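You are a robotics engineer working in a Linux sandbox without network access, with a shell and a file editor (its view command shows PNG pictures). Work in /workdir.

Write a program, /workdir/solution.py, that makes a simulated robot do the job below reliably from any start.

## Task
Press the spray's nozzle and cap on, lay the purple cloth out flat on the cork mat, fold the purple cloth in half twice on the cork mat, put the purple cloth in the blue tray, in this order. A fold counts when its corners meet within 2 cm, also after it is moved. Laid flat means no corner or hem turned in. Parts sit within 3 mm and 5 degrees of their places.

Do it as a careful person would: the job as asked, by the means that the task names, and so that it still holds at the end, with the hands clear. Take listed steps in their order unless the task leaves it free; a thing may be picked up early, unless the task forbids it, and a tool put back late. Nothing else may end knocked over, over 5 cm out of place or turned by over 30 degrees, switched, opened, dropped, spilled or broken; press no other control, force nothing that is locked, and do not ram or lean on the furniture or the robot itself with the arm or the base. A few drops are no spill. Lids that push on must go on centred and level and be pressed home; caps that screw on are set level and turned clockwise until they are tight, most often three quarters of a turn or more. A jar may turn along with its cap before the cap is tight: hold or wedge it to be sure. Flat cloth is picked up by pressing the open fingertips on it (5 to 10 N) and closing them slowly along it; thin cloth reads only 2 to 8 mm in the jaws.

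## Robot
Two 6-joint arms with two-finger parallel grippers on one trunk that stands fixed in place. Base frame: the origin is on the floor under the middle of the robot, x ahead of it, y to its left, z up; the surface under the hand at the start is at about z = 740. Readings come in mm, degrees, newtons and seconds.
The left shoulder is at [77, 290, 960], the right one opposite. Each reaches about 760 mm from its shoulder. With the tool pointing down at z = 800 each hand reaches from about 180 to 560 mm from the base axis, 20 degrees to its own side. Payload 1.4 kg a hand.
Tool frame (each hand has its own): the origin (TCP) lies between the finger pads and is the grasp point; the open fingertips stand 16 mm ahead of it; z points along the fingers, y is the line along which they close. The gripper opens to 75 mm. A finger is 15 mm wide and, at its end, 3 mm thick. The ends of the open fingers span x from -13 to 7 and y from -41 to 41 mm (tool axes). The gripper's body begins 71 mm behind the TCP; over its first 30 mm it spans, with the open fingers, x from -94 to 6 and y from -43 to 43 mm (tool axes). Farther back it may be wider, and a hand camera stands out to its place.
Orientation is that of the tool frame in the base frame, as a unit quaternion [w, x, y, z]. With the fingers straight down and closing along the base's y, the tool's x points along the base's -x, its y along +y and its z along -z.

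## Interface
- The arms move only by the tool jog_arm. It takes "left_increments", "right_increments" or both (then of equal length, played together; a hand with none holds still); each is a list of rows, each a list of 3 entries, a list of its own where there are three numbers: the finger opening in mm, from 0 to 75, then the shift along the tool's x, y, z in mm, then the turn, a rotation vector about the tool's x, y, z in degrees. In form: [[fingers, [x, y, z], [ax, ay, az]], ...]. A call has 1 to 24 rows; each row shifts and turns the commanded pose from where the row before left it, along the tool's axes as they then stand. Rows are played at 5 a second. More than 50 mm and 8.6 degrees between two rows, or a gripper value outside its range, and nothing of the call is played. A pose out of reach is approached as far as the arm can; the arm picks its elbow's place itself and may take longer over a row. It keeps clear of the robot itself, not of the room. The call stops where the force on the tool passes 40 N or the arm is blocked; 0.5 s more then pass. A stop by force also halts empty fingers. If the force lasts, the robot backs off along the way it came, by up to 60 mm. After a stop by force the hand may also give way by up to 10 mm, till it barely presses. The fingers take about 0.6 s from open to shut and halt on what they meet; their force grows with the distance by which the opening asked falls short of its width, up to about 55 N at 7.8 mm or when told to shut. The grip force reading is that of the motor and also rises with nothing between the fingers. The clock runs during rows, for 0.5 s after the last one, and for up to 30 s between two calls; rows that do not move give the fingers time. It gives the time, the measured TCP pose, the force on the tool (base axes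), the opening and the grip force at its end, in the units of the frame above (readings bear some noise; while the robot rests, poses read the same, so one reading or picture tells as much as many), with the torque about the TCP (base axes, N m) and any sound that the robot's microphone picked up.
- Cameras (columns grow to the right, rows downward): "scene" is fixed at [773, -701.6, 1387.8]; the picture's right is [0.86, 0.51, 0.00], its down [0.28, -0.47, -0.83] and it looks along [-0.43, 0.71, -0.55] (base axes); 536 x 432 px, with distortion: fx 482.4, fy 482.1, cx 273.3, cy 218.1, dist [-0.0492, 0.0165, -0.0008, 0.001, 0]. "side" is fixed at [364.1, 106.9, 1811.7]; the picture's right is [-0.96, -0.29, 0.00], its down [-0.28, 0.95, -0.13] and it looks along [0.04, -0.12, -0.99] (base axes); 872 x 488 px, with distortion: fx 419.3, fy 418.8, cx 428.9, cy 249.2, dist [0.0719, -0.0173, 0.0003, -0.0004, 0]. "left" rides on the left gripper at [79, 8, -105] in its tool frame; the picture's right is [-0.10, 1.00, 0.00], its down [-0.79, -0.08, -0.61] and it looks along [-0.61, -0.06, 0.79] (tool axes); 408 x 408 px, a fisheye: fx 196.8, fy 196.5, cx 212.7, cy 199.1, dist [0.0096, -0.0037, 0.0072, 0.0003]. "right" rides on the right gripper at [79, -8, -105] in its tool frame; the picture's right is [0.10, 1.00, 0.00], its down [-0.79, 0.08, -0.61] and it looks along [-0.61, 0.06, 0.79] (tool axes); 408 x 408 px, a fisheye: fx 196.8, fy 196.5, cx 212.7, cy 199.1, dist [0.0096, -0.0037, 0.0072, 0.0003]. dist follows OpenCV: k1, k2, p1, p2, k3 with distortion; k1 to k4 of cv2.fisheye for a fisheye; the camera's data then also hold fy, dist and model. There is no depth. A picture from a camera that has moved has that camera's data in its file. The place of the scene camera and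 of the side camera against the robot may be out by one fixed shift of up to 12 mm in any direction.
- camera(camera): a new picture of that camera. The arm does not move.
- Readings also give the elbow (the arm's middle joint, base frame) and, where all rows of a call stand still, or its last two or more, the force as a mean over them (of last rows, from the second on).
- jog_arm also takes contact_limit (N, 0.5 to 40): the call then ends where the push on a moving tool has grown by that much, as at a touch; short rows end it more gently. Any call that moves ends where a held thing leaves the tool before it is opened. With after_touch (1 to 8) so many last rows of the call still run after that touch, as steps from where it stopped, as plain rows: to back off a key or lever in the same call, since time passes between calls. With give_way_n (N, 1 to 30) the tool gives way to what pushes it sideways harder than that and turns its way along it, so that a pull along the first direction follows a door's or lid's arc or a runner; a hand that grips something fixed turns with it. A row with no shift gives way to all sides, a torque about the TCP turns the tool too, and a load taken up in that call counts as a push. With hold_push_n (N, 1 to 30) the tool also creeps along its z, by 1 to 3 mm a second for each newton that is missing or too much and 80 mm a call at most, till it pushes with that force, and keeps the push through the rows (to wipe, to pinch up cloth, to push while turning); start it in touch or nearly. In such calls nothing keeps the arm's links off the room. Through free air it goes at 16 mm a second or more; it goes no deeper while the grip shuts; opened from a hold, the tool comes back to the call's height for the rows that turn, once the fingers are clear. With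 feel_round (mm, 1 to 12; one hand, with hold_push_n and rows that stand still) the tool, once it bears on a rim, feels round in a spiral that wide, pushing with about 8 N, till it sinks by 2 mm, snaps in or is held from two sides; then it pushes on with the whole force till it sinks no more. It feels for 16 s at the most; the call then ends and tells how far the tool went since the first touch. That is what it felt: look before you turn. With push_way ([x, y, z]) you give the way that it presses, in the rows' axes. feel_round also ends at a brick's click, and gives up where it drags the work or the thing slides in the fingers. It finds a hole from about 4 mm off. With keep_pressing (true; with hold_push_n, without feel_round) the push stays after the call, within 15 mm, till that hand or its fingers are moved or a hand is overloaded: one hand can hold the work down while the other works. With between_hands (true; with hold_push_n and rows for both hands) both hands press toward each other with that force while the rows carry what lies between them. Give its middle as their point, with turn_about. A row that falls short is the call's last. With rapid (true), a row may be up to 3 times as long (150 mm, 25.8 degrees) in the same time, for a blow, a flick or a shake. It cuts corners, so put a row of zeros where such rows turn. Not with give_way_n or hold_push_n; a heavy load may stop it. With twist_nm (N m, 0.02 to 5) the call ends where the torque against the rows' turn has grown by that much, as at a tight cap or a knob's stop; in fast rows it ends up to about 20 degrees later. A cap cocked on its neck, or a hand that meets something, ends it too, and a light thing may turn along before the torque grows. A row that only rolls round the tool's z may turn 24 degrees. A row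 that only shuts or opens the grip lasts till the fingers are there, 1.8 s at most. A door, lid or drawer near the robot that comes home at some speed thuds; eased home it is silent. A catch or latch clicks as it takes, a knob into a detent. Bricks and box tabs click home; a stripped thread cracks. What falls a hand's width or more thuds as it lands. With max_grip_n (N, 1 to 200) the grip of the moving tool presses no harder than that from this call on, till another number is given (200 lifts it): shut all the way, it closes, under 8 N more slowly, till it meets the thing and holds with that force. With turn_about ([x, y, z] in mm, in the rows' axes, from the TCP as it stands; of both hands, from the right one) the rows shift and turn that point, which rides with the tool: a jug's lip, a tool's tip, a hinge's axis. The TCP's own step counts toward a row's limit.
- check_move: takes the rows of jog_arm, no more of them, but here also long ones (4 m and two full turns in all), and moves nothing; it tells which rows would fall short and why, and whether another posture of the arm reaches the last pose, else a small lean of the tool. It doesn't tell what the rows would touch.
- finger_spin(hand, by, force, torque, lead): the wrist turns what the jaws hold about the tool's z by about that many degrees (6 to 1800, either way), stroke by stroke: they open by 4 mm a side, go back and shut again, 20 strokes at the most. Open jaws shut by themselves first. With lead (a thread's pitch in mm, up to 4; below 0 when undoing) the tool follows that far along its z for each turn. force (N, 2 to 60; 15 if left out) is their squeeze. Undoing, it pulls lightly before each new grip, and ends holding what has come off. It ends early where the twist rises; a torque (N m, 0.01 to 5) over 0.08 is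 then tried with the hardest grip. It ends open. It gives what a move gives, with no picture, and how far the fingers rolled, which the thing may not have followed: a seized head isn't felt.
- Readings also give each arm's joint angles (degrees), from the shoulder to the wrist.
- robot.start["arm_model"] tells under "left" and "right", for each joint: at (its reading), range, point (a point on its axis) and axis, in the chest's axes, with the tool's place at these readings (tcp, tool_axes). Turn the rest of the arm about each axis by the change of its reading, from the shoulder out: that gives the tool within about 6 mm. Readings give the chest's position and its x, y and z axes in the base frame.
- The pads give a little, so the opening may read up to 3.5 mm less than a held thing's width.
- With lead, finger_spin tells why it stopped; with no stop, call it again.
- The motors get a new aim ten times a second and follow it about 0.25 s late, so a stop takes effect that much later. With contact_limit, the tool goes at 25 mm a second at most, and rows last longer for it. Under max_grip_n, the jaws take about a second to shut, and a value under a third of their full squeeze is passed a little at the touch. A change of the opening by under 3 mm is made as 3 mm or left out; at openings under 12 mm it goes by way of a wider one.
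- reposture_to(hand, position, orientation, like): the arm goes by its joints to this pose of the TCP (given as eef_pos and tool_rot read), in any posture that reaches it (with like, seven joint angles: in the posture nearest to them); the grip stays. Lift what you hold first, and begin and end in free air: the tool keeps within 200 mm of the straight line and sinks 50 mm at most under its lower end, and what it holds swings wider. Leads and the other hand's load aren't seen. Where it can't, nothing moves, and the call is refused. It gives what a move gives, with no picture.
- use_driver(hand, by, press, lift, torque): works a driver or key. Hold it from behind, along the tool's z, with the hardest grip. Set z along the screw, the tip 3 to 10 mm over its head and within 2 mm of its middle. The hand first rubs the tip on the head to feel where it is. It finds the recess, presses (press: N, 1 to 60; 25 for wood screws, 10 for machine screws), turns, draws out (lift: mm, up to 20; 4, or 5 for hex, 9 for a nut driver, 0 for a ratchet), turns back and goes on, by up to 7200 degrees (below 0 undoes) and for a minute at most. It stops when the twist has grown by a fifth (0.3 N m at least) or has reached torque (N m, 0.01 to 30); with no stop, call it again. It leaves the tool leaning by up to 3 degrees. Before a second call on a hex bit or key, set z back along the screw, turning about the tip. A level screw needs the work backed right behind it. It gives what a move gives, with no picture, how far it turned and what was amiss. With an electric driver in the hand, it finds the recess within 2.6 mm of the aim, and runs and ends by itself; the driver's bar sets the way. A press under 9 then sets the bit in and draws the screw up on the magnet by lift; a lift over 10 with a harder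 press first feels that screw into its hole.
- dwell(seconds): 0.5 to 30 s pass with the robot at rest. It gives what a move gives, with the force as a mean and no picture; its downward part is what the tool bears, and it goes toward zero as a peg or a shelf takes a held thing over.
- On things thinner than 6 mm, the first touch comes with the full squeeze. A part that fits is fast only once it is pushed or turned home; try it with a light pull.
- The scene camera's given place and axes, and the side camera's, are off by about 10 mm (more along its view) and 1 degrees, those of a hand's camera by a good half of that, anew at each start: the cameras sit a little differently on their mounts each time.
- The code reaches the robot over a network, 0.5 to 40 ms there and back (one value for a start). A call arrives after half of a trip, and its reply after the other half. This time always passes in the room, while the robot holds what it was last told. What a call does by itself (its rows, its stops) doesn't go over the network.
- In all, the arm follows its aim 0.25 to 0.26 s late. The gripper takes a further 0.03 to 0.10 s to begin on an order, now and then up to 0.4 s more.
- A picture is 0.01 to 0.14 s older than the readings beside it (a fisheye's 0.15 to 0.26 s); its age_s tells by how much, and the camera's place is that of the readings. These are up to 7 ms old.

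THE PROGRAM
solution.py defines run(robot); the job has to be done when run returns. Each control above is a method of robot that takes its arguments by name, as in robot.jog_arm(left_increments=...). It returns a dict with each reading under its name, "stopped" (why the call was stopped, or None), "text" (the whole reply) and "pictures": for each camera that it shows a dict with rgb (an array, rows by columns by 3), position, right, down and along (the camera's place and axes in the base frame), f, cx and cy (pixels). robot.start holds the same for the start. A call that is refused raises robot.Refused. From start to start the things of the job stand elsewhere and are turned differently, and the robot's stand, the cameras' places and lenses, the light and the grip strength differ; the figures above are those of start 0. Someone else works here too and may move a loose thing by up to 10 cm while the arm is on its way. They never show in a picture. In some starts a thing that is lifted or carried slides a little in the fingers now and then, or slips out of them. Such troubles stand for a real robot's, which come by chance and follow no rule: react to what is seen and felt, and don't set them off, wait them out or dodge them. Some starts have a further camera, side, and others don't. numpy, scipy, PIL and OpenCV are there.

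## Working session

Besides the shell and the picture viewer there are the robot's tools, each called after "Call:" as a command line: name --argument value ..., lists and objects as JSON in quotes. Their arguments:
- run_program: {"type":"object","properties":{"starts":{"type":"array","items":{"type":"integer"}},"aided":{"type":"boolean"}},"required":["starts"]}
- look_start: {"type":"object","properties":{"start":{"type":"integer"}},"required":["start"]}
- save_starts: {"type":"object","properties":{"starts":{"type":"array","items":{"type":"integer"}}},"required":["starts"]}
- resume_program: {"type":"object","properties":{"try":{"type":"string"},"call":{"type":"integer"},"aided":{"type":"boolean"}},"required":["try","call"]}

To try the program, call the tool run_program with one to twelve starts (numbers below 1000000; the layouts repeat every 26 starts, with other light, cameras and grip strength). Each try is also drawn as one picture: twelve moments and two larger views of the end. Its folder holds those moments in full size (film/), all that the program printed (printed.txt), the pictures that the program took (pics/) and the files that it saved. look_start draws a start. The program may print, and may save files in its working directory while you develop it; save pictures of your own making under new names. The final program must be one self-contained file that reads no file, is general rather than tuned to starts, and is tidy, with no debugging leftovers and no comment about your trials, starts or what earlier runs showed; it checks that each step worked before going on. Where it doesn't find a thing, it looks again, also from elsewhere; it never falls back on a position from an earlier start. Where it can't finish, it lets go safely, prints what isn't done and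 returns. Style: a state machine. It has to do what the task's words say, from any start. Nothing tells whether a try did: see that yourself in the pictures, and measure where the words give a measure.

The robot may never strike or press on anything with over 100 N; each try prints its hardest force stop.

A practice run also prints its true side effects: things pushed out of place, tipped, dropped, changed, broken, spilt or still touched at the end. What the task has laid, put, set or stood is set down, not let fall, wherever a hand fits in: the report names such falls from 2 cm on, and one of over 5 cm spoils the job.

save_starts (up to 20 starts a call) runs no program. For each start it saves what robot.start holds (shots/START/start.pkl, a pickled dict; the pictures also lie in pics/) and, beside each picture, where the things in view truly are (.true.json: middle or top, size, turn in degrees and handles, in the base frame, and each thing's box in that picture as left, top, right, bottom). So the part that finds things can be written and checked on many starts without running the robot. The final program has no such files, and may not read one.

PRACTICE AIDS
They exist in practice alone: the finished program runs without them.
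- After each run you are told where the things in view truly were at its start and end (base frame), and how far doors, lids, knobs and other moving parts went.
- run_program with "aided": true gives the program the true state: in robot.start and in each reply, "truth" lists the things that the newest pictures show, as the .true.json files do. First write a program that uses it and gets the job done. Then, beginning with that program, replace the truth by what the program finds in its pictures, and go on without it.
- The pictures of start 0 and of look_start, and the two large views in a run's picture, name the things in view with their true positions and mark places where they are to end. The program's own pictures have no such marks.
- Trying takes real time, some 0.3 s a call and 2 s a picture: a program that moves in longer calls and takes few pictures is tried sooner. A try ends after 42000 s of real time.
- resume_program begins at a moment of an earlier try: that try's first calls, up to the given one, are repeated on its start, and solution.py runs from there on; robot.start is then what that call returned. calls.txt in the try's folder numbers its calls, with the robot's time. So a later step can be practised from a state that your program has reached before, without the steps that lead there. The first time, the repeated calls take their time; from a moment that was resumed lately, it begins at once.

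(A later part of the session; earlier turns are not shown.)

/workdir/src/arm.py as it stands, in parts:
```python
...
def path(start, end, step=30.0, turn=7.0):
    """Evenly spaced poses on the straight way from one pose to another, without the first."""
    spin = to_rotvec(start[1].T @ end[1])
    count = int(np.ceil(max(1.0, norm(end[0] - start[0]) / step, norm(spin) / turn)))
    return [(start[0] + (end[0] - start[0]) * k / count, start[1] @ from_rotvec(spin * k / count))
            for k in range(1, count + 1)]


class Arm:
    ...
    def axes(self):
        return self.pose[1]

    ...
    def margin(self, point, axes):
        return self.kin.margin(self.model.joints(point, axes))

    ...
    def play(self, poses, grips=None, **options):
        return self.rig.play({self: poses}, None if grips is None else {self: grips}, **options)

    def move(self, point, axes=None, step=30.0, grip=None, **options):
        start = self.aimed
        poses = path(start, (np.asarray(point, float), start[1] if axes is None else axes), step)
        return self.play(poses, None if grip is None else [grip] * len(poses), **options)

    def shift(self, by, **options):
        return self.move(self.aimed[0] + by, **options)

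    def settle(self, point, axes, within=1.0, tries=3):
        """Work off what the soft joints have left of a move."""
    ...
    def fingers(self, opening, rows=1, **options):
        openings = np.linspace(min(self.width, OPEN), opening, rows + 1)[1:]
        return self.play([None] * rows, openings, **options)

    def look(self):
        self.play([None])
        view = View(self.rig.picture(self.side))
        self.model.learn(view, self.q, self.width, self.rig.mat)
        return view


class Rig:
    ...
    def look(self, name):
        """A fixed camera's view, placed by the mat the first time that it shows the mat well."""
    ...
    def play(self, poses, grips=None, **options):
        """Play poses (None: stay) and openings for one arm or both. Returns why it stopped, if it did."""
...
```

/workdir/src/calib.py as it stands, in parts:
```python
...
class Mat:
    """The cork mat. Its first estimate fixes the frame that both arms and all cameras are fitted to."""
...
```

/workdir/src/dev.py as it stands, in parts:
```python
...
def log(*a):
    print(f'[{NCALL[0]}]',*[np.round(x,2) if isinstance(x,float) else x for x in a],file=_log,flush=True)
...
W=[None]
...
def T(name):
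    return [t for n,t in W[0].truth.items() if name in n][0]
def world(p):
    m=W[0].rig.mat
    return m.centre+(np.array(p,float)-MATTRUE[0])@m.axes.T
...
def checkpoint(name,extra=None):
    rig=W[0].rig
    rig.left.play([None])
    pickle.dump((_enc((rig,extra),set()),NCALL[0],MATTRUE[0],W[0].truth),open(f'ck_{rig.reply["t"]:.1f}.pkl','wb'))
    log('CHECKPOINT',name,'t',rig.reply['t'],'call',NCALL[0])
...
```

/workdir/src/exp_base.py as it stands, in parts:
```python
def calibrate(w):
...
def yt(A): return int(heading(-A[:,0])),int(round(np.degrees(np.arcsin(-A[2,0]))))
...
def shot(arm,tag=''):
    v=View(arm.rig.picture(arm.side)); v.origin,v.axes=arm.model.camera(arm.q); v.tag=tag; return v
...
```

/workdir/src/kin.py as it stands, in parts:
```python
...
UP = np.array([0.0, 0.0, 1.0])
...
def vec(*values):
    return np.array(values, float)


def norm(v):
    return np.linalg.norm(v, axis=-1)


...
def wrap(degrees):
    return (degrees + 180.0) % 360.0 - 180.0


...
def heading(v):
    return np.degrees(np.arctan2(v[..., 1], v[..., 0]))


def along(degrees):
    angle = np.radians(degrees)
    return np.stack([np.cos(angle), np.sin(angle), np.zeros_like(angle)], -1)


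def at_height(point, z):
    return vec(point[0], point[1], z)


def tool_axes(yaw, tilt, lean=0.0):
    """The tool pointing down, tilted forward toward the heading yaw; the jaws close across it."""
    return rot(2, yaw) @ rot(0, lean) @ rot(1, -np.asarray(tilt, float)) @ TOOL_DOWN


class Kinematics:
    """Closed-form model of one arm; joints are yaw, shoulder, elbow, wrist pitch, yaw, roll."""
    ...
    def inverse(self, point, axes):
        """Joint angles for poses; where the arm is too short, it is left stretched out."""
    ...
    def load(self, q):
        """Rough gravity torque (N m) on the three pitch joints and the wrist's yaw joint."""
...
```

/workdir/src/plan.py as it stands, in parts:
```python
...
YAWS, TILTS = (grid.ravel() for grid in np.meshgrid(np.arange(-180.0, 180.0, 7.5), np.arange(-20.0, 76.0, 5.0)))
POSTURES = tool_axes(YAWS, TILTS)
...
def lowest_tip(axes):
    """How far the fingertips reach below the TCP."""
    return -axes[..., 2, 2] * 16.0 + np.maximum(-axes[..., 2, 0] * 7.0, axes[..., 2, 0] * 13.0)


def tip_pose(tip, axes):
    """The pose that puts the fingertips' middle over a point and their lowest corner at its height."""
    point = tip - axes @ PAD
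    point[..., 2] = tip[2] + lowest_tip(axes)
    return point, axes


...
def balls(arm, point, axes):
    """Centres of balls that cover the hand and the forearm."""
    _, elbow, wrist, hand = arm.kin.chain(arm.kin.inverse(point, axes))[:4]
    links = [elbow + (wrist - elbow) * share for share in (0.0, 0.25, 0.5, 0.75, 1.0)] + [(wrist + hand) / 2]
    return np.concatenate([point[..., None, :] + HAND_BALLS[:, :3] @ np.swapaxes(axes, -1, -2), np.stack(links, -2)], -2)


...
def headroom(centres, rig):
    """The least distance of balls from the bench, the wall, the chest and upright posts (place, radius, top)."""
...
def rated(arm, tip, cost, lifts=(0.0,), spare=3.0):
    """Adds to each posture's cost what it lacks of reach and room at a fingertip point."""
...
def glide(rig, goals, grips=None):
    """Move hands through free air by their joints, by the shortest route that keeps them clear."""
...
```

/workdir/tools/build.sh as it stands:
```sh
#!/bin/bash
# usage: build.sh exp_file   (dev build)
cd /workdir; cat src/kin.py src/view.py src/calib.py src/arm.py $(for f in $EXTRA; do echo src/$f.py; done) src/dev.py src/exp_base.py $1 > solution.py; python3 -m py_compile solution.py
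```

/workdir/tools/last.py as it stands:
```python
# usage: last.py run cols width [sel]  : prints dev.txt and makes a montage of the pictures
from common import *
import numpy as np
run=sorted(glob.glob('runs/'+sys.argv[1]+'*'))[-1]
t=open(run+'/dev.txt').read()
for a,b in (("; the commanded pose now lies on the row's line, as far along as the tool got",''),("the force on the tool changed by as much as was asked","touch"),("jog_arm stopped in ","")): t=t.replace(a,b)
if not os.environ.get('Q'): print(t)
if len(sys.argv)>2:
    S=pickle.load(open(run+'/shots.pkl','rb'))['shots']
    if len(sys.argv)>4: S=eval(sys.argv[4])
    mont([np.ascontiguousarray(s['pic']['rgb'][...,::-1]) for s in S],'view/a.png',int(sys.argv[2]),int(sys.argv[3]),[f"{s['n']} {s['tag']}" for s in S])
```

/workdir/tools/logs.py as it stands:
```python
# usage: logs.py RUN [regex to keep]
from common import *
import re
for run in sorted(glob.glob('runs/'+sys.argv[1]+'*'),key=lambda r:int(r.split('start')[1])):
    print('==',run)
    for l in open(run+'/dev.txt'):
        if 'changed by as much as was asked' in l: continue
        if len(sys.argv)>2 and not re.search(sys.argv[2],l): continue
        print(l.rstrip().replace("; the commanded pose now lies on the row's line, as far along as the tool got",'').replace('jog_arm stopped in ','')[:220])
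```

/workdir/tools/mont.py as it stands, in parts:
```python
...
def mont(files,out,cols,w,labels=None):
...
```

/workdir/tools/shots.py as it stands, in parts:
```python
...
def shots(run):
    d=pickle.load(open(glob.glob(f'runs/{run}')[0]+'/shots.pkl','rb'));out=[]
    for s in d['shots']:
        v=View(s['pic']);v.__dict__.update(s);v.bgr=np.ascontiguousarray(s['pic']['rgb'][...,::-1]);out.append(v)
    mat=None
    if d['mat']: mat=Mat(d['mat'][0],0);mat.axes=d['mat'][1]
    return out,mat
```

```bash
cd /workdir && cat view/summ.txt | head -60; cat start0/pics/000_scene.json; ls start0/pics shots/0 shots/0/pics 2>/dev/null; cat tools/common.py tools/mont.py tools/shots.py
```

```text
== 0 ['scene', 'right', 'left', 'side'] [309.4, 124.9, 998.0] [270.6, -447.6, 996.5] [0.0, -0.1, 960.1] scene [ 773.  -701.6 1387.8] (432, 536) (408, 408)
    screen spray bottle [486.0, -245.0, 797.0] [42.0, 42.0, 113.0] -74.0 0
    black spray nozzle [389.0, -268.0, 748.0] [14.0, 14.0, 16.0] 77.0 0
    teal spray cap [341.0, -250.0, 753.0] [26.0, 26.0, 36.0] 71.0 90
    purple cloth [371.0, 322.0, 759.0] 801.0 0.24 [[451.0, 321.0, 743.0], [423.0, 248.0, 741.0], [302.0, 335.0, 741.0], [381.0, 419.0, 741.0]]
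    cork mat [438.0, -20.0, 743.0] [370.0, 350.0] -90.0 None
    blue tray [633.0, 310.0, 744.0] [212.0, 212.0] -90.0 None
    others: [('new display', [391.0, -406.0, 755.0])] 11
== 1 ['scene', 'right', 'left', 'side'] [305.6, 134.4, 998.4] [248.7, -469.5, 1018.5] [-0.1, -0.0, 960.0] scene [ 761.7 -589.1 1614. ] (432, 536) (408, 408)
    screen spray bottle [488.0, -296.0, 797.0] [42.0, 42.0, 113.0] 156.0 0
    black spray nozzle [517.0, -355.0, 748.0] [14.0, 14.0, 16.0] 59.0 0
    teal spray cap [403.0, -334.0, 753.0] [26.0, 26.0, 36.0] -171.0 90
    purple cloth [458.0, 277.0, 761.0] 801.0 0.3 [[535.0, 284.0, 752.0], [497.0, 222.0, 741.0], [389.0, 252.0, 741.0], [397.0, 376.0, 741.0]]
    cork mat [538.0, -70.0, 743.0] [370.0, 350.0] -90.0 None
    blue tray [733.0, 260.0, 744.0] [212.0, 212.0] -90.0 None
    others: [('new display', [491.0, -456.0, 755.0])] 10
== 2 ['scene', 'right', 'left', 'side'] [299.2, 151.7, 997.9] [268.9, -448.3, 1025.4] [0.0, -0.1, 960.1] scene [ 720.5 -547.7 1547.8] (432, 536) (408, 408)
    screen spray bottle [296.0, -282.0, 797.0] [42.0, 42.0, 113.0] -51.0 0
    black spray nozzle [410.0, -270.0, 748.0] [14.0, 14.0, 16.0] 41.0 0
    teal spray cap [606.0, -227.0, 753.0] [26.0, 26.0, 36.0] -101.0 90
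    purple cloth [356.0, 263.0, 757.0] 798.0 0.32 [[438.0, 274.0, 742.0], [401.0, 203.0, 741.0], [280.0, 263.0, 741.0], [301.0, 387.0, 741.0]]
    cork mat [388.0, -20.0, 743.0] [370.0, 350.0] -90.0 None
    blue tray [583.0, 310.0, 755.0] [220.0, 220.0, 30.0] -90.0 0
    others: [('new display', [341.0, -406.0, 755.0])] 12
== 3 ['scene', 'right', 'left', 'side'] [259.8, 84.3, 998.1] [259.5, -464.0, 998.2] [0.1, -0.0, 959.9] scene [ 867.5 -652.3 1473.6] (432, 536) (408, 408)
    screen spray bottle [352.0, -407.0, 797.0] [42.0, 42.0, 113.0] -98.0 0
    black spray nozzle [435.0, -234.0, 748.0] [14.0, 14.0, 16.0] -66.0 0
    teal spray cap [425.0, -281.0, 753.0] [26.0, 26.0, 36.0] -25.0 90
    purple cloth [435.0, 336.0, 760.0] 798.0 0.24 [[512.0, 374.0, 743.0], [502.0, 288.0, 742.0], [373.0, 289.0, 741.0], [401.0, 379.0, 793.0]]
    cork mat [488.0, -20.0, 743.0] [370.0, 350.0] -90.0 None
    blue tray [683.0, 310.0, 744.0] [212.0, 212.0] -90.0 None
    others: [('new display', [441.0, -406.0, 755.0])] 10
== 4 ['scene', 'right', 'left', 'side'] [306.0, 133.4, 998.3] [311.9, -124.7, 998.2] [-0.1, 0.1, 960.0] scene [ 631.1 -649.9 1434.8] (432, 536) (408, 408)
    screen spray bottle [515.0, -283.0, 797.0] [42.0, 42.0, 113.0] 98.0 0
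    black spray nozzle [438.0, -335.0, 748.0] [14.0, 14.0, 16.0] 107.0 0
    teal spray cap [590.0, -305.0, 753.0] [26.0, 26.0, 36.0] -175.0 90
    purple cloth [493.0, 298.0, 759.0] 798.0 0.26 [[562.0, 332.0, 746.0], [539.0, 253.0, 741.0], [437.0, 276.0, 741.0], [420.0, 395.0, 741.0]]
    cork mat [538.0, -70.0, 743.0] [370.0, 350.0] -90.0 None
    blue tray [733.0, 260.0, 744.0] [212.0, 212.0] -90.0 None
    others: [] 6
== 5 ['scene', 'right', 'left', 'side'] [287.4, 170.7, 997.8] [311.9, -115.8, 998.7] [0.0, -0.1, 960.2] scene [ 462.8 -684.5 1505. ] (432, 536) (408, 408)
    screen spray bottle [431.0, -272.0, 797.0] [42.0, 42.0, 113.0] 127.0 0
    black spray nozzle [368.0, -245.0, 748.0] [14.0, 14.0, 16.0] -67.0 0
    teal spray cap [328.0, -317.0, 753.0] [26.0, 26.0, 36.0] 93.0 90
    purple cloth [437.0, 316.0, 762.0] 799.0 0.26 [[512.0, 361.0, 742.0], [512.0, 274.0, 741.0], [378.0, 270.0, 741.0], [401.0, 403.0, 741.0]]
    cork mat [488.0, -20.0, 743.0] [370.0, 350.0] -90.0 None
    blue tray [683.0, 310.0, 744.0] [212.0, 212.0] -90.0 None
    others: [('new display', [441.0, -406.0, 755.0])] 7
== 6 ['scene', 'right', 'left', 'side'] [264.8, 75.1, 1020.7] [250.8, -473.7, 997.4] [0.0, 0.0, 960.1] scene [ 673.6 -659.2 1534. ] (432, 536) (408, 408)
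    screen spray bottle [599.0, -309.0, 797.0] [42.0, 42.0, 113.0] 13.0 0
    black spray nozzle [357.0, -319.0, 748.0] [14.0, 14.0, 16.0] -60.0 0
    teal spray cap [430.0, -328.0, 753.0] [26.0, 26.0, 36.0] -111.0 90
    purple cloth [398.0, 292.0, 759.0] 798.0 0.28 [[478.0, 321.0, 741.0], [451.0, 239.0, 742.0], [314.0, 256.0, 741.0], [339.0, 386.0, 741.0]]
    cork mat [438.0, -70.0, 743.0] [370.0, 350.0] -90.0 None
    blue tray [633.0, 260.0, 744.0] [212.0, 212.0] -90.0 None
    others: [('new display', [391.0, -456.0, 755.0])] 10
== 7 ['scene', 'right', 'left', 'side'] [299.4, 148.2, 997.9] [269.2, -452.7, 1021.7] [0.1, -0.0, 960.2] scene [ 605.5 -673.2 1508.7] (432, 536) (408, 408)
    screen spray bottle [505.0, -296.0, 797.0] [42.0, 42.0, 113.0] -22.0 0
    black spray nozzle [681.0, -186.0, 748.0] [14.0, 14.0, 16.0] -71.0 0
    teal spray cap [388.0, -263.0, 753.0] [26.0, 26.0, 36.0] 121.0 90
{"position": [773.0, -701.6, 1387.8], "right": [0.8578, 0.5141, 0.0], "down": [0.284, -0.474, -0.8335], "along": [-0.4285, 0.7149, -0.5525], "f": 482.4, "cx": 273.3, "cy": 218.1, "fy": 482.1, "dist": [-0.0492, 0.0165, -0.0008, 0.001, 0], "model": "radial", "age_s": 0.1}shots/0:
pics
start.pkl

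shots/0/pics:
000_left.json
000_left.png
000_left.true.json
000_right.json
000_right.png
000_right.true.json
000_scene.json
000_scene.png
000_scene.true.json
000_side.json
000_side.png
000_side.true.json

start0/pics:
000_left.json
000_left.png
000_right.json
000_right.png
000_scene.json
000_scene.png
000_side.json
000_side.png
import sys,pickle,json,glob,os
os.chdir('/workdir'); sys.path.insert(0,'/workdir/tools')
from mont import mont
def load(*names):
    return '\n'.join(open(f'/workdir/src/{n}.py').read() for n in names)
import sys,cv2,numpy as np
def mont(files,out,cols,w,labels=None):
    ims=[]
    for i,f in enumerate(files):
        im=cv2.imread(f) if isinstance(f,str) else f
        if im is None: im=np.zeros((10,10,3),np.uint8)
        h=int(round(im.shape[0]*w/im.shape[1]))
        im=cv2.resize(im,(w,h),interpolation=cv2.INTER_AREA if w<im.shape[1] else cv2.INTER_CUBIC)
        lab=labels[i] if labels else (f.split('/')[-1] if isinstance(f,str) else str(i))
        cv2.putText(im,str(lab),(3,14),0,0.5,(0,255,255),1)
        ims.append(im)
    H=max(i.shape[0] for i in ims)
    ims=[np.pad(i,((0,H-i.shape[0]),(0,0),(0,0))) for i in ims]
    while len(ims)%cols: ims.append(np.zeros_like(ims[0]))
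    cv2.imwrite(out,np.vstack([np.hstack(ims[i:i+cols]) for i in range(0,len(ims),cols)]))
if __name__=='__main__':
    mont(sys.argv[4:],sys.argv[1],int(sys.argv[2]),int(sys.argv[3]))
from common import *
exec(load('kin','view','calib'))
np.set_printoptions(precision=1,suppress=True,linewidth=200)
def shots(run):
    d=pickle.load(open(glob.glob(f'runs/{run}')[0]+'/shots.pkl','rb'));out=[]
    for s in d['shots']:
        v=View(s['pic']);v.__dict__.update(s);v.bgr=np.ascontiguousarray(s['pic']['rgb'][...,::-1]);out.append(v)
    mat=None
    if d['mat']: mat=Mat(d['mat'][0],0);mat.axes=d['mat'][1]
    return out,mat
```

View /workdir/start0/pics/000_scene.png

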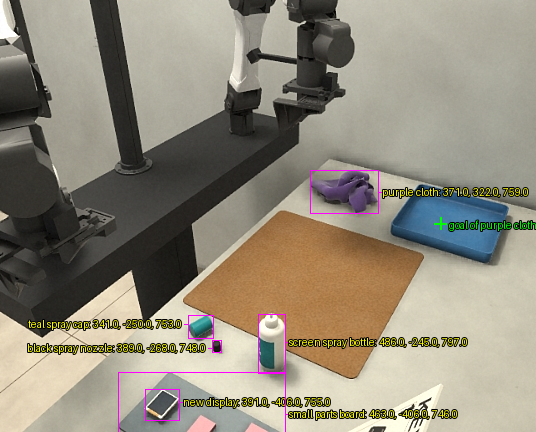

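```bash
cd /workdir && python3 - <<'E'
import json,glob,numpy as np
for s in range(26):
    d={}
    for f in glob.glob(f'shots/{s}/pics/*.true.json'):
        j=json.load(open(f))
        for t in (j if isinstance(j,list) else j.get('things',j)):
            d.setdefault(t['name'],t)
    b,n,c,m=[d.get(k) for k in('screen spray bottle','black spray nozzle','teal spray cap','cork mat')]
    if s==0: print(b,n,c,sep='\n'); print([ (k,v.get('centre'),v.get('size')) for k,v in d.items()])
    g=lambda t:np.array(t['centre'][:2]) if t else np.array([np.nan]*2)
    base=np.array([60,-300])
    print(s,'mat',m['top'][:2],'bot',g(b),'r%.0f'%np.linalg.norm(g(b)-base),'noz',g(n),'r%.0f'%np.linalg.norm(g(n)-base),'cap',g(c),'r%.0f'%np.linalg.norm(g(c)-base),c and c.get('turn'), 'd bn %.0f bc %.0f nc %.0f'%(np.linalg.norm(g(b)-g(n)),np.linalg.norm(g(b)-g(c)),np.linalg.norm(g(n)-g(c))))
E
ls runs
```

```text
{'name': 'screen spray bottle', 'centre': [486.0, -245.0, 797.0], 'size': [42.0, 42.0, 113.0], 'yaw': -74.0, 'tilt': 0, 'foot_top_z': [740.0, 853.0], 'box': [414, 143, 431, 171]}
{'name': 'black spray nozzle', 'centre': [389.0, -268.0, 748.0], 'size': [14.0, 14.0, 16.0], 'yaw': 77.0, 'tilt': 0, 'foot_top_z': [740.0, 756.0], 'box': [458, 161, 464, 168]}
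{'name': 'teal spray cap', 'centre': [341.0, -250.0, 753.0], 'size': [26.0, 26.0, 36.0], 'yaw': 71.0, 'tilt': 90, 'foot_top_z': [740.0, 766.0], 'box': [469, 167, 485, 184]}
[('screen spray bottle', [486.0, -245.0, 797.0], [42.0, 42.0, 113.0]), ('black spray nozzle', [389.0, -268.0, 748.0], [14.0, 14.0, 16.0]), ('teal spray cap', [341.0, -250.0, 753.0], [26.0, 26.0, 36.0]), ('purple cloth', [371.0, 322.0, 759.0], None), ('cork mat', None, [370.0, 350.0]), ('blue tray', None, [212.0, 212.0]), ('new display', [391.0, -406.0, 755.0], [40.0, 33.0, 4.0]), ('cracked display', [458.0, -557.0, 775.0], [40.0, 33.0, 4.0]), ('blue keypad cover', [458.0, -583.0, 777.0], [112.0, 47.0, 7.0]), ('small parts board', [463.0, -406.0, 746.0], [116.0, 220.0, 13.0]), ('red scrap tray', [463.0, -751.0, 752.0], [95.0, 120.0, 24.0])]
0 mat [438.0, -20.0] bot [ 486. -245.] r430 noz [ 389. -268.] r331 cap [ 341. -250.] r285 None d bn 100 bc 145 nc 51
1 mat [538.0, -70.0] bot [ 488. -296.] r428 noz [ 517. -355.] r460 cap [ 403. -334.] r345 None d bn 66 bc 93 nc 116
2 mat [388.0, -20.0] bot [ 296. -282.] r237 noz [ 410. -270.] r351 cap [ 606. -227.] r551 None d bn 115 bc 315 nc 201
3 mat [488.0, -20.0] bot [ 352. -407.] r311 noz [ 435. -234.] r381 cap [ 425. -281.] r365 None d bn 192 bc 146 nc 48
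4 mat [538.0, -70.0] bot [ 515. -283.] r455 noz [ 438. -335.] r380 cap [ 590. -305.] r530 None d bn 93 bc 78 nc 155
5 mat [488.0, -20.0] bot [ 431. -272.] r372 noz [ 368. -245.] r313 cap [ 328. -317.] r269 None d bn 69 bc 112 nc 82
6 mat [438.0, -70.0] bot [ 599. -309.] r539 noz [ 357. -319.] r298 cap [ 430. -328.] r371 None d bn 242 bc 170 nc 74
7 mat [438.0, -20.0] bot [ 505. -296.] r445 noz [ 681. -186.] r631 cap [ 388. -263.] r330 None d bn 208 bc 122 nc 303
8 mat [438.0, -70.0] bot [ 421. -311.] r361 noz [ 319. -321.] r260 cap [ 642. -341.] r583 None d bn 102 bc 223 nc 324
9 mat [538.0, -70.0] bot [ 411. -402.] r366 noz [ 370. -285.] r310 cap [ 592. -337.] r533 None d bn 124 bc 192 nc 228
10 mat [538.0, -20.0] bot [ 462. -277.] r403 noz [ 406. -268.] r347 cap [ 629. -252.] r571 None d bn 57 bc 169 nc 224
11 mat [488.0, -20.0] bot [ 593. -276.] r534 noz [ 410. -289.] r350 cap [ 365. -291.] r305 None d bn 183 bc 228 nc 45
12 mat [488.0, -20.0] bot [ 421. -286.] r361 noz [ 697. -268.] r638 cap [ 570. -238.] r514 None d bn 277 bc 157 nc 130
13 mat [488.0, -70.0] bot [ 483. -340.] r425 noz [ 547. -359.] r491 cap [ 553. -301.] r493 None d bn 67 bc 80 nc 58
14 mat [538.0, -70.0] bot [ 409. -350.] r353 noz [ 627. -317.] r567 cap [ 512. -310.] r452 None d bn 220 bc 110 nc 115
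15 mat [438.0, -70.0] bot [ 508. -316.] r448 noz [ 395. -326.] r336 cap [ 304. -304.] r244 None d bn 113 bc 204 nc 94
16 mat [488.0, -20.0] bot [ 425. -261.] r367 noz [ 394. -315.] r334 cap [ 343. -309.] r283 None d bn 62 bc 95 nc 51
17 mat [538.0, -70.0] bot [ 410. -359.] r355 noz [ 466. -319.] r406 cap [ 761. -252.] r703 None d bn 69 bc 367 nc 303
18 mat [438.0, 30.0] bot [ 549. -191.] r501 noz [ 313. -230.] r263 cap [ 471. -260.] r413 None d bn 239 bc 104 nc 161
19 mat [488.0, -70.0] bot [ 672. -320.] r612 noz [ 499. -357.] r443 cap [ 400. -345.] r343 None d bn 177 bc 273 nc 100
20 mat [438.0, 30.0] bot [ 487. -238.] r431 noz [ 279. -306.] r219 cap [ 318. -258.] r261 None d bn 219 bc 170 nc 62
21 mat [538.0, -70.0] bot [ 459. -352.] r402 noz [ 360. -349.] r304 cap [ 541. -288.] r481 None d bn 99 bc 104 nc 191
22 mat [538.0, -70.0] bot [ 429. -356.] r373 noz [ 617. -339.] r558 cap [ 500. -283.] r440 None d bn 189 bc 102 nc 130
23 mat [488.0, -20.0] bot [ 651. -265.] r592 noz [ 417. -266.] r359 cap [ 362. -373.] r311 None d bn 234 bc 309 nc 120
24 mat [488.0, -20.0] bot [ 491. -282.] r431 noz [ 417. -315.] r357 cap [ 336. -267.] r278 None d bn 81 bc 156 nc 94
25 mat [488.0, -20.0] bot [ 569. -258.] r511 noz [ 456. -266.] r397 cap [ 392. -280.] r333 None d bn 113 bc 178 nc 66
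003_start0
004_start0
004_start1
004_start3
005_start1
005_start18
005_start2
005_start45
006_start0
006_start1
007_start0
008_start0
009_start0
010_start0
011_start0
011_start1
011_start2
011_start3
012_start0
013_start0
013_start1
013_start2
013_start3
013_start4
013_start5
014_start1
015_start1
```

```bash
cd /workdir && cat > /tmp/f.py <<'E'
import sys; sys.path.insert(0,'/workdir/tools')
from common import *
exec(load('kin','view','calib','arm','plan'))
np.set_printoptions(precision=1,suppress=True,linewidth=200)
st=pickle.load(open('shots/0/start.pkl','rb'))
K=Kinematics(st['arm_model']['right'],st['chest position']); print(K.limits,K.base)
class A: kin=K
class Rg: posts=[]; mat=Mat(vec(450,-20,743),0)
yaws=np.arange(-180,180,5.)
def ok(p,tilt):
    ax=tool_axes(yaws,np.full_like(yaws,tilt)); P=np.tile(p,(len(yaws),1))
    m=K.margin(K.inverse(P,ax)); h=headroom(balls(A,P,ax),Rg)
    g=(m>4)&(h>0)
    return g
def rng(g):
    if not g.any(): return '-'
    out=[];i=0
    while i<len(g):
        if g[i]:
            j=i
            while j+1<len(g) and g[j+1]: j+=1
            out.append(f'{yaws[i]:.0f}..{yaws[j]:.0f}');i=j
        i+=1
    return ','.join(out)
print('place')
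for r in (237,310,360,430,500,540,612):
    print(r,{t:rng(ok(vec(60+r,-300,868),t)&ok(vec(60+r,-300,910),t)) for t in (-75,-60,-45,0,25,45,60,70,80,90)})
print('grasp')
for r in (244,300,360,440,500,550,590,703):
    print(r,{t:rng(ok(vec(60+r,-300,755),t)&ok(vec(60+r,-300,800),t)) for t in (-30,-20,-10,0,15,30,45,55)})
for s in (0,26,1,27):
    j=json.load(open(f'shots/{s}/pics/000_scene.true.json'))
    print([ (t['name'][-6:],t.get('centre'),t.get('yaw')) for t in (j if isinstance(j,list) else j['things']) if 'spray' in t['name']])
E
python3 /tmp/f.py
```

```text
[[-148.  173.]
 [ -88.  118.]
 [   2.  175.]
 [ -88.   88.]
 [   2.  178.]
 [-118.  118.]] [  60.  -300.   960.1]
place
237 {-75: '-110..-100,100..110', -60: '-110..-80,80..110', -45: '-115..-65,65..115', 0: '-120..120', 25: '-105..105', 45: '-85..-20,20..85', 60: '-70..-45,45..70', 70: '-60..-60,60..60', 80: '-', 90: '-'}
310 {-75: '-130..-100,100..130', -60: '-130..-90,90..130', -45: '-130..-75,75..130', 0: '-120..120', 25: '-105..105', 45: '-90..90', 60: '-75..75', 70: '-70..-30,30..70', 80: '-60..-45,45..60', 90: '-'}
360 {-75: '-120..-105,105..120', -60: '-125..-90,90..125', -45: '-130..-85,85..130', 0: '-120..120', 25: '-105..105', 45: '-90..90', 60: '-80..80', 70: '-75..75', 80: '-65..-25,25..65', 90: '-'}
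430 {-75: '-115..-105,105..115', -60: '-120..-95,95..120', -45: '-125..-90,90..125', 0: '-115..115', 25: '-100..100', 45: '-90..90', 60: '-80..80', 70: '-75..75', 80: '-70..70', 90: '-60..-60,60..60'}
500 {-75: '-115..-105,105..115', -60: '-120..-105,105..120', -45: '-120..-100,100..120', 0: '-', 25: '-75..75', 45: '-80..80', 60: '-75..75', 70: '-75..75', 80: '-70..70', 90: '-60..-30,30..60'}
540 {-75: '-115..-110,110..115', -60: '-120..-110,110..120', -45: '-120..-110,110..120', 0: '-', 25: '-35..35', 45: '-65..65', 60: '-70..70', 70: '-70..70', 80: '-70..70', 90: '-65..65'}
612 {-75: '-', -60: '-', -45: '-', 0: '-', 25: '-', 45: '-35..35', 60: '-55..55', 70: '-60..60', 80: '-65..65', 90: '-65..65'}
grasp
244 {-30: '-125..125', -20: '-130..130', -10: '-125..125', 0: '-120..120', 15: '-110..110', 30: '-100..100', 45: '-85..-40,40..85', 55: '-'}
300 {-30: '-130..130', -20: '-130..130', -10: '-125..125', 0: '-120..120', 15: '-110..110', 30: '-100..100', 45: '-90..90', 55: '-'}
360 {-30: '-125..-40,40..125', -20: '-125..125', -10: '-120..120', 0: '-120..120', 15: '-110..110', 30: '-100..100', 45: '-90..90', 55: '-'}
440 {-30: '-125..-70,70..125', -20: '-120..-55,55..120', -10: '-120..-15,15..120', 0: '-115..115', 15: '-110..110', 30: '-105..105', 45: '-95..95', 55: '-'}
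500 {-30: '-120..-90,90..120', -20: '-120..-85,85..120', -10: '-120..-80,80..120', 0: '-115..-65,65..115', 15: '-110..110', 30: '-100..100', 45: '-90..90', 55: '-'}
550 {-30: '-120..-110,110..120', -20: '-120..-110,110..120', -10: '-120..-115,115..120', 0: '-', 15: '-', 30: '-65..65', 45: '-70..70', 55: '-'}
590 {-30: '-120..-120,120..120', -20: '-', -10: '-', 0: '-', 15: '-', 30: '-30..30', 45: '-55..55', 55: '-'}
703 {-30: '-', -20: '-', -10: '-', 0: '-', 15: '-', 30: '-', 45: '-', 55: '-'}
[('bottle', [486.0, -245.0, 797.0], -74.0), ('nozzle', [389.0, -268.0, 748.0], 77.0), ('ay cap', [341.0, -250.0, 753.0], 71.0)]
[('bottle', [486.0, -245.0, 797.0], -74.0), ('nozzle', [389.0, -268.0, 748.0], 77.0), ('ay cap', [341.0, -250.0, 753.0], 71.0)]
[('bottle', [488.0, -296.0, 797.0], 156.0), ('nozzle', [517.0, -355.0, 748.0], 59.0), ('ay cap', [403.0, -334.0, 753.0], -171.0)]
[('bottle', [488.0, -296.0, 797.0], 156.0), ('nozzle', [517.0, -355.0, 748.0], 59.0), ('ay cap', [403.0, -334.0, 753.0], -171.0)]
```

```bash
cd /workdir && cat > src/exp_spray.py <<'E'
def tw(n): return world(T(n)['centre'])
def st(tag,*names):
    log('   ',tag,[(n,tw(n).round(1).tolist(),T(n).get('yaw'),T(n).get('tilt')) for n in names])
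def pic(arm,tag):
    arm.play([None]); return shot(arm,tag)
def cap_axis():
    t=T('cap'); return along(t['yaw']+heading(W[0].rig.mat.axes[:,0]))
E
cat > /tmp/e.py <<'E'
def experiment(w,rig,extra):
    rig=calibrate(w); L,R=rig.arms; c=rig.mat.centre
    for k,(p,yaw,tilt) in enumerate([(vec(c[0]-60,c[1]-230,1000),-10,5),(vec(c[0]+20,c[1]-290,990),25,20),(vec(c[0]-40,c[1]-190,980),-50,15)]):
        glide(rig,{R:(p,tool_axes(yaw,tilt))}); R.look().tag=f'survey{k}'
    st('start','bottle','nozzle','cap')
    b,n,cp=tw('bottle'),tw('nozzle'),tw('cap')
    top=at_height(b,853)
    checkpoint('cal')
    for nm,p,z in (('cap',cp,70),('bottle',top,40)):
        for dy in (-30,30):
            cost=rated(R,p+UP*z,np.abs(wrap(YAWS-heading(p-R.kin.base)-dy))+np.abs(TILTS-25))
            if cost.min()<1000:
                glide(rig,{R:tip_pose(p+UP*z,POSTURES[cost.argmin()])}); pic(R,nm)
    tip=at_height(n,745)
    cost=rated(R,tip,np.abs(wrap(YAWS-heading(n-R.kin.base)))*.2+np.abs(TILTS-25),(0,60))+rated(R,top,0*YAWS,(0,30))
    A=POSTURES[cost.argmin()]; log('nozzle posture',yt(A),cost.min())
    grip=vec(0,0,10)
    g=at_height(n,745+lowest_tip(A))-at_height(A@grip,0)
    glide(rig,{R:(g+UP*140,A)}); R.move(g+UP*40,A); pic(R,'pre'); R.move(g+UP*18,A,grip=40);R.settle(g+UP*18,A); pic(R,'pre2')
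    R.move(g,A,step=6); R.settle(g,A,0.6); pic(R,'at'); log('at',R.point-g)
    R.fingers(0,4,max_grip_n=25); log('w',R.width); pic(R,'held'); st('held','nozzle'); rel=A.T@(tw('nozzle')-R.point); log('rel',rel)
    R.move(g+UP*150,A); pic(R,'lifted'); st('lift','nozzle'); log('rel',R.axes.T@(tw('nozzle')-R.point))
    h=top+UP*8-A@rel
    glide(rig,{R:(h+UP*35,A)}); pic(R,'over'); R.move(h+UP*8,A,step=6); R.settle(h+UP*8,A,0.6); pic(R,'over2'); st('over','nozzle','bottle'); log(R.point-h)
    R.shift(UP*-24,step=2,contact_limit=4); pic(R,'touch'); st('touch','nozzle','bottle'); log(R.point-h,R.force)
    for f in (8,16,28):
        R.play([None]*8,hold_push_n=f,push_way=(R.axes.T@-UP).tolist()); log(f,R.point-h,R.force); pic(R,f'push{f}'); st('push','nozzle','bottle')
    R.fingers(40,3); R.shift(UP*30,step=10,grip=75); pic(R,'done'); st('done','nozzle','bottle')
    checkpoint('nozzle')
E
cat src/exp_spray.py /tmp/e.py > /tmp/e2.py; EXTRA="plan clothsee" tools/build.sh /tmp/e2.py
```

```text
(no output)
```

Call:
run_program --starts '[0,1,2,13]' --aided true

```text
start 0: the program ran to its end; ended at 114 s after 115 calls; force stops 0; side effects: none; picture: runs/016_start0/film.png
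truly, at the start (base frame, mm): screen spray bottle middle [486.0, -245.0, 797.0], turned -74.0 degrees; black spray nozzle middle [389.0, -268.0, 748.0], turned 77.0 degrees; teal spray cap middle [341.0, -250.0, 753.0], turned 71.0 degrees; purple cloth middle [371.0, 322.0, 759.0], its own corners [[451.0, 321.0, 743.0], [423.0, 248.0, 741.0], [302.0, 335.0, 741.0], [381.0, 419.0, 741.0]], 24% lying open; cork mat top [438.0, -20.0, 743.0], turned -90.0 degrees; blue tray top [633.0, 310.0, 744.0], turned -90.0 degrees; new display middle [391.0, -406.0, 755.0], turned -90.0 degrees; cracked display middle [458.0, -557.0, 775.0], turned -90.0 degrees; blue keypad cover middle [458.0, -583.0, 777.0], turned -90.0 degrees; small parts board middle [463.0, -406.0, 746.0], turned -90.0 degrees; red scrap tray middle [463.0, -751.0, 752.0], turned -90.0 degrees
truly, at the end (base frame, mm): screen spray bottle middle [411.0, -254.0, 761.0], turned -83.0 degrees; black spray nozzle middle [475.0, -248.0, 747.0], turned 96.0 degrees; teal spray cap middle [341.0, -250.0, 753.0], turned 71.0 degrees; purple cloth middle [371.0, 322.0, 759.0], its own corners [[451.0, 321.0, 743.0], [423.0, 248.0, 741.0], [302.0, 335.0, 741.0], [381.0, 419.0, 741.0]], 24% lying open; cork mat top [438.0, -20.0, 743.0], turned -90.0 degrees; blue tray top [633.0, 310.0, 744.0], turned -90.0 degrees; small parts board middle [463.0, -406.0, 746.0], turned -90.0 degrees; new display middle [391.0, -406.0, 755.0], turned -90.0 degrees; cracked display middle [458.0, -557.0, 775.0], turned -90.0 degrees; blue keypad cover middle [458.0, -583.0, 777.0], turned -90.0 degrees; keypad cellphone leaflet middle [697.0, -583.0, 873.0], turned -90.0 degrees; blue tray middle [633.0, 310.0, 755.0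], turned -90.0 degrees

start 1: the program ran to its end; ended at 116 s after 117 calls; force stops 0; side effects: none; picture: runs/016_start1/film.png
truly, at the start (base frame, mm): screen spray bottle middle [488.0, -296.0, 797.0], turned 156.0 degrees; black spray nozzle middle [517.0, -355.0, 748.0], turned 59.0 degrees; teal spray cap middle [403.0, -334.0, 753.0], turned -171.0 degrees; purple cloth middle [458.0, 277.0, 761.0], its own corners [[535.0, 284.0, 752.0], [497.0, 222.0, 741.0], [389.0, 252.0, 741.0], [397.0, 376.0, 741.0]], 30% lying open; cork mat top [538.0, -70.0, 743.0], turned -90.0 degrees; blue tray top [733.0, 260.0, 744.0], turned -90.0 degrees; new display middle [491.0, -456.0, 755.0], turned -90.0 degrees; cracked display middle [558.0, -607.0, 775.0], turned -90.0 degrees; small parts board middle [563.0, -456.0, 746.0], turned -90.0 degrees; blue keypad cover middle [558.0, -633.0, 777.0], turned -90.0 degrees
truly, at the end (base frame, mm): screen spray bottle middle [489.0, -297.0, 797.0], turned 156.0 degrees; black spray nozzle middle [490.0, -297.0, 854.0], turned 56.0 degrees; teal spray cap middle [403.0, -334.0, 753.0], turned -171.0 degrees; purple cloth middle [458.0, 277.0, 761.0], its own corners [[535.0, 284.0, 752.0], [497.0, 222.0, 741.0], [389.0, 252.0, 741.0], [397.0, 376.0, 741.0]], 30% lying open; cork mat top [538.0, -70.0, 743.0], turned -90.0 degrees; blue tray top [733.0, 260.0, 744.0], turned -90.0 degrees; new display middle [491.0, -456.0, 755.0], turned -90.0 degrees; small parts board middle [563.0, -456.0, 746.0], turned -90.0 degrees; cracked display middle [558.0, -607.0, 775.0], turned -90.0 degrees; blue keypad cover middle [558.0, -633.0, 777.0], turned -90.0 degrees

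start 2: the program ran to its end; ended at 113 s after 112 calls; force stops 0; side effects: none; picture: runs/016_start2/film.png
truly, at the start (base frame, mm): screen spray bottle middle [296.0, -282.0, 797.0], turned -51.0 degrees; black spray nozzle middle [410.0, -270.0, 748.0], turned 41.0 degrees; teal spray cap middle [606.0, -227.0, 753.0], turned -101.0 degrees; purple cloth middle [356.0, 263.0, 757.0], its own corners [[438.0, 274.0, 742.0], [401.0, 203.0, 741.0], [280.0, 263.0, 741.0], [301.0, 387.0, 741.0]], 32% lying open; cork mat top [388.0, -20.0, 743.0], turned -90.0 degrees; blue tray top [583.0, 310.0, 744.0], turned -90.0 degrees; new display middle [341.0, -406.0, 755.0], turned -90.0 degrees; cracked display middle [408.0, -557.0, 775.0], turned -90.0 degrees; blue keypad cover middle [408.0, -583.0, 777.0], turned -90.0 degrees; small parts board middle [413.0, -406.0, 746.0], turned -90.0 degrees; blue tray middle [583.0, 310.0, 755.0], turned -90.0 degrees; red scrap tray middle [413.0, -751.0, 752.0], turned -90.0 degrees; keypad cellphone leaflet middle [647.0, -583.0, 873.0], turned -90.0 degrees
truly, at the end (base frame, mm): screen spray bottle middle [364.0, -330.0, 761.0], turned 80.0 degrees; black spray nozzle middle [424.0, -344.0, 758.0], turned 22.0 degrees; teal spray cap middle [606.0, -227.0, 753.0], turned -101.0 degrees; purple cloth middle [356.0, 263.0, 757.0], its own corners [[438.0, 274.0, 742.0], [401.0, 203.0, 741.0], [280.0, 263.0, 741.0], [301.0, 387.0, 741.0]], 32% lying open; cork mat top [388.0, -20.0, 743.0], turned -90.0 degrees; blue tray top [583.0, 310.0, 744.0], turned -90.0 degrees; new display middle [341.0, -406.0, 755.0], turned -90.0 degrees; small parts board middle [413.0, -406.0, 746.0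], turned -90.0 degrees; cracked display middle [408.0, -557.0, 775.0], turned -90.0 degrees; blue keypad cover middle [408.0, -583.0, 777.0], turned -90.0 degrees; blue tray middle [583.0, 310.0, 755.0], turned -90.0 degrees

start 13: the program ran to its end; ended at 112 s after 114 calls; force stops 0; side effects: none; picture: runs/016_start13/film.png
truly, at the start (base frame, mm): screen spray bottle middle [483.0, -340.0, 797.0], turned -126.0 degrees; black spray nozzle middle [547.0, -359.0, 748.0], turned -7.0 degrees; teal spray cap middle [553.0, -301.0, 753.0], turned 38.0 degrees; purple cloth middle [456.0, 293.0, 760.0], its own corners [[522.0, 349.0, 742.0], [541.0, 237.0, 744.0], [377.0, 265.0, 741.0], [452.0, 407.0, 747.0]], 26% lying open; cork mat top [488.0, -70.0, 743.0], turned -90.0 degrees; blue tray top [683.0, 260.0, 744.0], turned -90.0 degrees; new display middle [441.0, -456.0, 755.0], turned -90.0 degrees; cracked display middle [508.0, -607.0, 775.0], turned -90.0 degrees; small parts board middle [513.0, -456.0, 746.0], turned -90.0 degrees; blue keypad cover middle [508.0, -633.0, 777.0], turned -90.0 degrees
truly, at the end (base frame, mm): screen spray bottle middle [479.0, -338.0, 797.0], turned -128.0 degrees; black spray nozzle middle [479.0, -339.0, 854.0], turned -7.0 degrees; teal spray cap middle [553.0, -301.0, 753.0], turned 38.0 degrees; purple cloth middle [456.0, 293.0, 760.0], its own corners [[522.0, 349.0, 742.0], [541.0, 237.0, 744.0], [377.0, 265.0, 741.0], [452.0, 407.0, 747.0]], 26% lying open; cork mat top [488.0, -70.0, 743.0], turned -90.0 degrees; blue tray top [683.0, 260.0, 744.0], turned -90.0 degrees; new display middle [441.0, -456.0, 755.0], turned -90.0 degrees; small parts board middle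 [513.0, -456.0, 746.0], turned -90.0 degrees; steel display retainer middle [508.0, -607.0, 775.0], turned -90.0 degrees; cracked display middle [508.0, -607.0, 775.0], turned -90.0 degrees; blue keypad cover middle [508.0, -633.0, 777.0], turned -90.0 degrees; keypad cellphone leaflet middle [747.0, -633.0, 873.0], turned -90.0 degrees
```

```bash
cd /workdir && python3 tools/logs.py 016 | cut -c1-200; Q=1 python3 tools/last.py 016_start1\\b 5 320 "S[-18:]" 2>/dev/null || true; python3 - <<'E'
import sys; sys.path.insert(0,'/workdir/tools')
from shots import *
S,mat=shots('016_start1')
S=[s for s in S if s.tag]
mont([s.bgr for s in S],'view/a.png',5,380,[f'{s.n} {s.tag}' for s in S])
E
```

```text
== runs/016_start0
[22] left 7 5
[44] right 7 4
[56]     start [('bottle', [491.4, -237.4, 797.0], -74.0, 0), ('nozzle', [394.5, -260.7, 748.0], 77.0, 0), ('cap', [346.5, -242.9, 753.0], 71.0, 90)]
[57] CHECKPOINT cal t 62.4 call 57
[69] nozzle posture (7, 25) 4.09
[83] at [ 0.6 -0.5 -0.3]
[84] w 12.9
[86]     held [('nozzle', [395.5, -259.7, 748.0], 77.0, 0)]
[86] rel [-0.2  1.3 14.9]
[89]     lift [('nozzle', [401.5, -259.7, 898.0], 77.0, 1)]
[89] rel [-2.  -0.3 15.6]
[98]     over [('nozzle', [493.4, -239.4, 869.0], 77.0, 0), ('bottle', [491.4, -237.4, 797.0], -74.0, 0)]
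[98] [ 0.6 -0.2  8. ]
[101]     touch [('nozzle', [494.4, -238.4, 861.0], 77.0, 1), ('bottle', [491.4, -237.4, 797.0], -74.0, 0)]
[101] [ 1.6 -0.3 -0. ] [-0.1  0.   0.8]
[102] 8 [ 4.3  0.7 -0.9] [-0.2 -0.4  7.2]
[104]     push [('nozzle', [497.4, -238.4, 861.0], 76.0, 1), ('bottle', [492.4, -237.4, 797.0], -74.0, 1)]
[105] 16 [ 16.7   2.  -15.5] [ 0.4 -0.4  8.2]
[107]     push [('nozzle', [506.4, -237.4, 854.0], 91.0, 78), ('bottle', [491.4, -237.4, 797.0], -74.0, 0)]
[108] 28 [ -6.5  -0.4 -72. ] [ 0.3 -0.1  2.1]
[110]     push [('nozzle', [482.4, -239.4, 801.0], 115.0, 133), ('bottle', [416.5, -245.7, 761.0], -83.0, 90)]
[114]     done [('nozzle', [480.4, -240.4, 747.0], 96.0, 88), ('bottle', [416.5, -246.7, 761.0], -83.0, 90)]
[115] CHECKPOINT nozzle t 114.2 call 115
== runs/016_start1
[22] left 7 5
[44] right 7 4
[48] TEXT right hand out of reach, approached as far as the arm can: row 6 (row 6: joint 4 at its end (1 is at the shoulder); short by 32.0 mm and 3.0 degrees)
[56]     start [('bottle', [486.9, -289.7, 797.0], 156.0, 0), ('nozzle', [515.5, -348.8, 748.0], 59.0, 0), ('cap', [401.6, -327.1, 753.0], -171.0, 90)]
[57] CHECKPOINT cal t 62.7 call 57
[69] nozzle posture (-22, 10) 31.75
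[85] at [-2.  -0.6 -2. ]
[86] w 13.2
[88]     held [('nozzle', [516.5, -348.9, 749.0], 59.0, 0)]
[88] rel [-1.   1.3 12. ]
[91]     lift [('nozzle', [518.5, -348.9, 893.0], 59.0, 0)]
[91] rel [-1.5  0.8 14. ]
[100]     over [('nozzle', [487.9, -289.7, 867.0], 59.0, 0), ('bottle', [486.9, -289.7, 797.0], 156.0, 0)]
[100] [ 0.7 -0.8  6.9]
[103]     touch [('nozzle', [488.9, -290.7, 859.0], 58.0, 1), ('bottle', [487.9, -290.7, 797.0], 156.0, 0)]
[103] [ 1.1 -1.8 -1.2] [-1.2 -0.  -1.2]
[104] 8 [ 1.  -1.8 -3.1] [-1.3  0.   8.1]
[106]     push [('nozzle', [488.9, -290.7, 858.0], 58.0, 1), ('bottle', [487.9, -290.7, 797.0], 156.0, 0)]
[107] 16 [ 0.7 -1.6 -5.2] [-0.6 -0.2 14.9]
[109]     push [('nozzle', [488.9, -290.7, 857.0], 58.0, 1), ('bottle', [487.9, -290.7, 797.0], 156.0, 0)]
[110] TEXT heard: snap
[110] 28 [  0.3  -1.2 -15.3] [-1.7 -0.1 22.3]
[112]     push [('nozzle', [488.9, -290.7, 854.0], 56.0, 2), ('bottle', [487.9, -290.7, 796.0], 156.0, 0)]
[116]     done [('nozzle', [488.9, -290.7, 854.0], 56.0, 1), ('bottle', [487.9, -290.7, 797.0], 156.0, 0)]
[117] CHECKPOINT nozzle t 115.8 call 117
== runs/016_start2
[22] left 7 5
[44] right 7 4
[56]     start [('bottle', [305.6, -271.7, 797.0], -51.0, 0), ('nozzle', [419.5, -258.6, 748.0], 41.0, 0), ('cap', [615.1, -213.8, 753.0], -101.0, 90)]
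[57] CHECKPOINT cal t 61.4 call 57
[69] nozzle posture (-22, 25) 9.75
[80] at [ 1.3  0.3 -0.1]
[81] w 12.8
[83]     held [('nozzle', [420.5, -257.6, 748.0], 40.0, 0)]
[83] rel [ 3.8  0.7 13.8]
[86]     lift [('nozzle', [419.5, -257.6, 896.0], 40.0, 0)]
[86] rel [ 3.9  1.2 14.6]
[95]     over [('nozzle', [307.6, -270.7, 870.0], 40.0, 0), ('bottle', [305.6, -271.7, 797.0], -51.0, 0)]
[95] [1.1 0.2 8.4]
[98]     touch [('nozzle', [310.6, -271.7, 861.0], 40.0, 1), ('bottle', [306.6, -271.7, 797.0], -51.0, 1)]
[98] [ 4.3 -0.7 -0.9] [-1.4  0.3  2.1]
[99] 8 [10.2 -1.1 -1. ] [-1.3  0.4  8.2]
[101]     push [('nozzle', [317.6, -271.6, 862.0], 41.0, 3), ('bottle', [310.6, -271.7, 798.0], -51.0, 5)]
[102] 16 [27.6  1.1 -1.8] [-0.4 -0.  13.4]
[104]     push [('nozzle', [337.6, -270.4, 863.0], 41.0, 3), ('bottle', [320.6, -270.6, 800.0], -51.0, 15)]
[105] 28 [ 58.2   7.8 -18.5] [ 3.7  0.2 14.2]
[107]     push [('nozzle', [371.5, -264.1, 850.0], 42.0, 11), ('bottle', [341.6, -266.4, 798.0], -56.0, 36)]
[108] TEXT heard: thud
[111]     done [('nozzle', [434.2, -332.5, 758.0], 22.0, 110), ('bottle', [374.1, -319.1, 761.0], 80.0, 90)]
[112] CHECKPOINT nozzle t 112.6 call 112
== runs/016_start13
[7] skip left [507.6  66.5 893. ] -6.38
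[19] left 6 4
[41] right 7 4
[53]     start [('bottle', [455.9, -333.3, 797.0], -126.0, 0), ('nozzle', [519.4, -353.8, 748.0], -7.0, 0), ('cap', [526.8, -296.0, 753.0], 38.0, 90)]
[54] CHECKPOINT cal t 58.8 call 54
[66] nozzle posture (22, 10) 31.09
[82] at [ 1.9 -0.1  0.2]
[83] w 13.0
[85]     held [('nozzle', [519.3, -354.8, 748.0], -7.0, 0)]
[85] rel [ 3.4  0.3 13.7]
[88]     lift [('nozzle', [521.4, -352.9, 900.0], -7.0, 0)]
[88] rel [ 2.2 -0.6 13.9]
[97]     over [('nozzle', [456.9, -332.3, 871.0], -7.0, 0), ('bottle', [455.9, -333.3, 797.0], -126.0, 0)]
[97] [-0.2  0.  10.1]
[100]     touch [('nozzle', [456.9, -332.3, 862.0], -6.0, 2), ('bottle', [454.9, -332.2, 797.0], -126.0, 3)]
[100] [ 0.4  0.4 -0.2] [-2.4  0.1  0.3]
[101] 8 [-4.2  0.8 -4.7] [-1.4  0.3  7. ]
[103]     push [('nozzle', [451.9, -331.2, 858.0], -6.0, 2), ('bottle', [452.9, -331.2, 797.0], -126.0, 0)]
[104] 16 [-4.6  0.7 -7.1] [-0.3  0.5 15.1]
[106]     push [('nozzle', [451.9, -331.2, 857.0], -6.0, 2), ('bottle', [452.9, -331.2, 797.0], -126.0, 0)]
[107] TEXT heard: snap
[107] 28 [ -6.2   0.8 -16.2] [-1.1  0.9 22.8]
[109]     push [('nozzle', [452.9, -331.2, 854.0], -6.0, 0), ('bottle', [452.9, -331.2, 796.0], -126.0, 0)]
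[113]     done [('nozzle', [455.9, -332.3, 855.0], -6.0, 2), ('bottle', [453.9, -332.2, 797.0], -128.0, 2)]
[114] CHECKPOINT nozzle t 112.3 call 114
```

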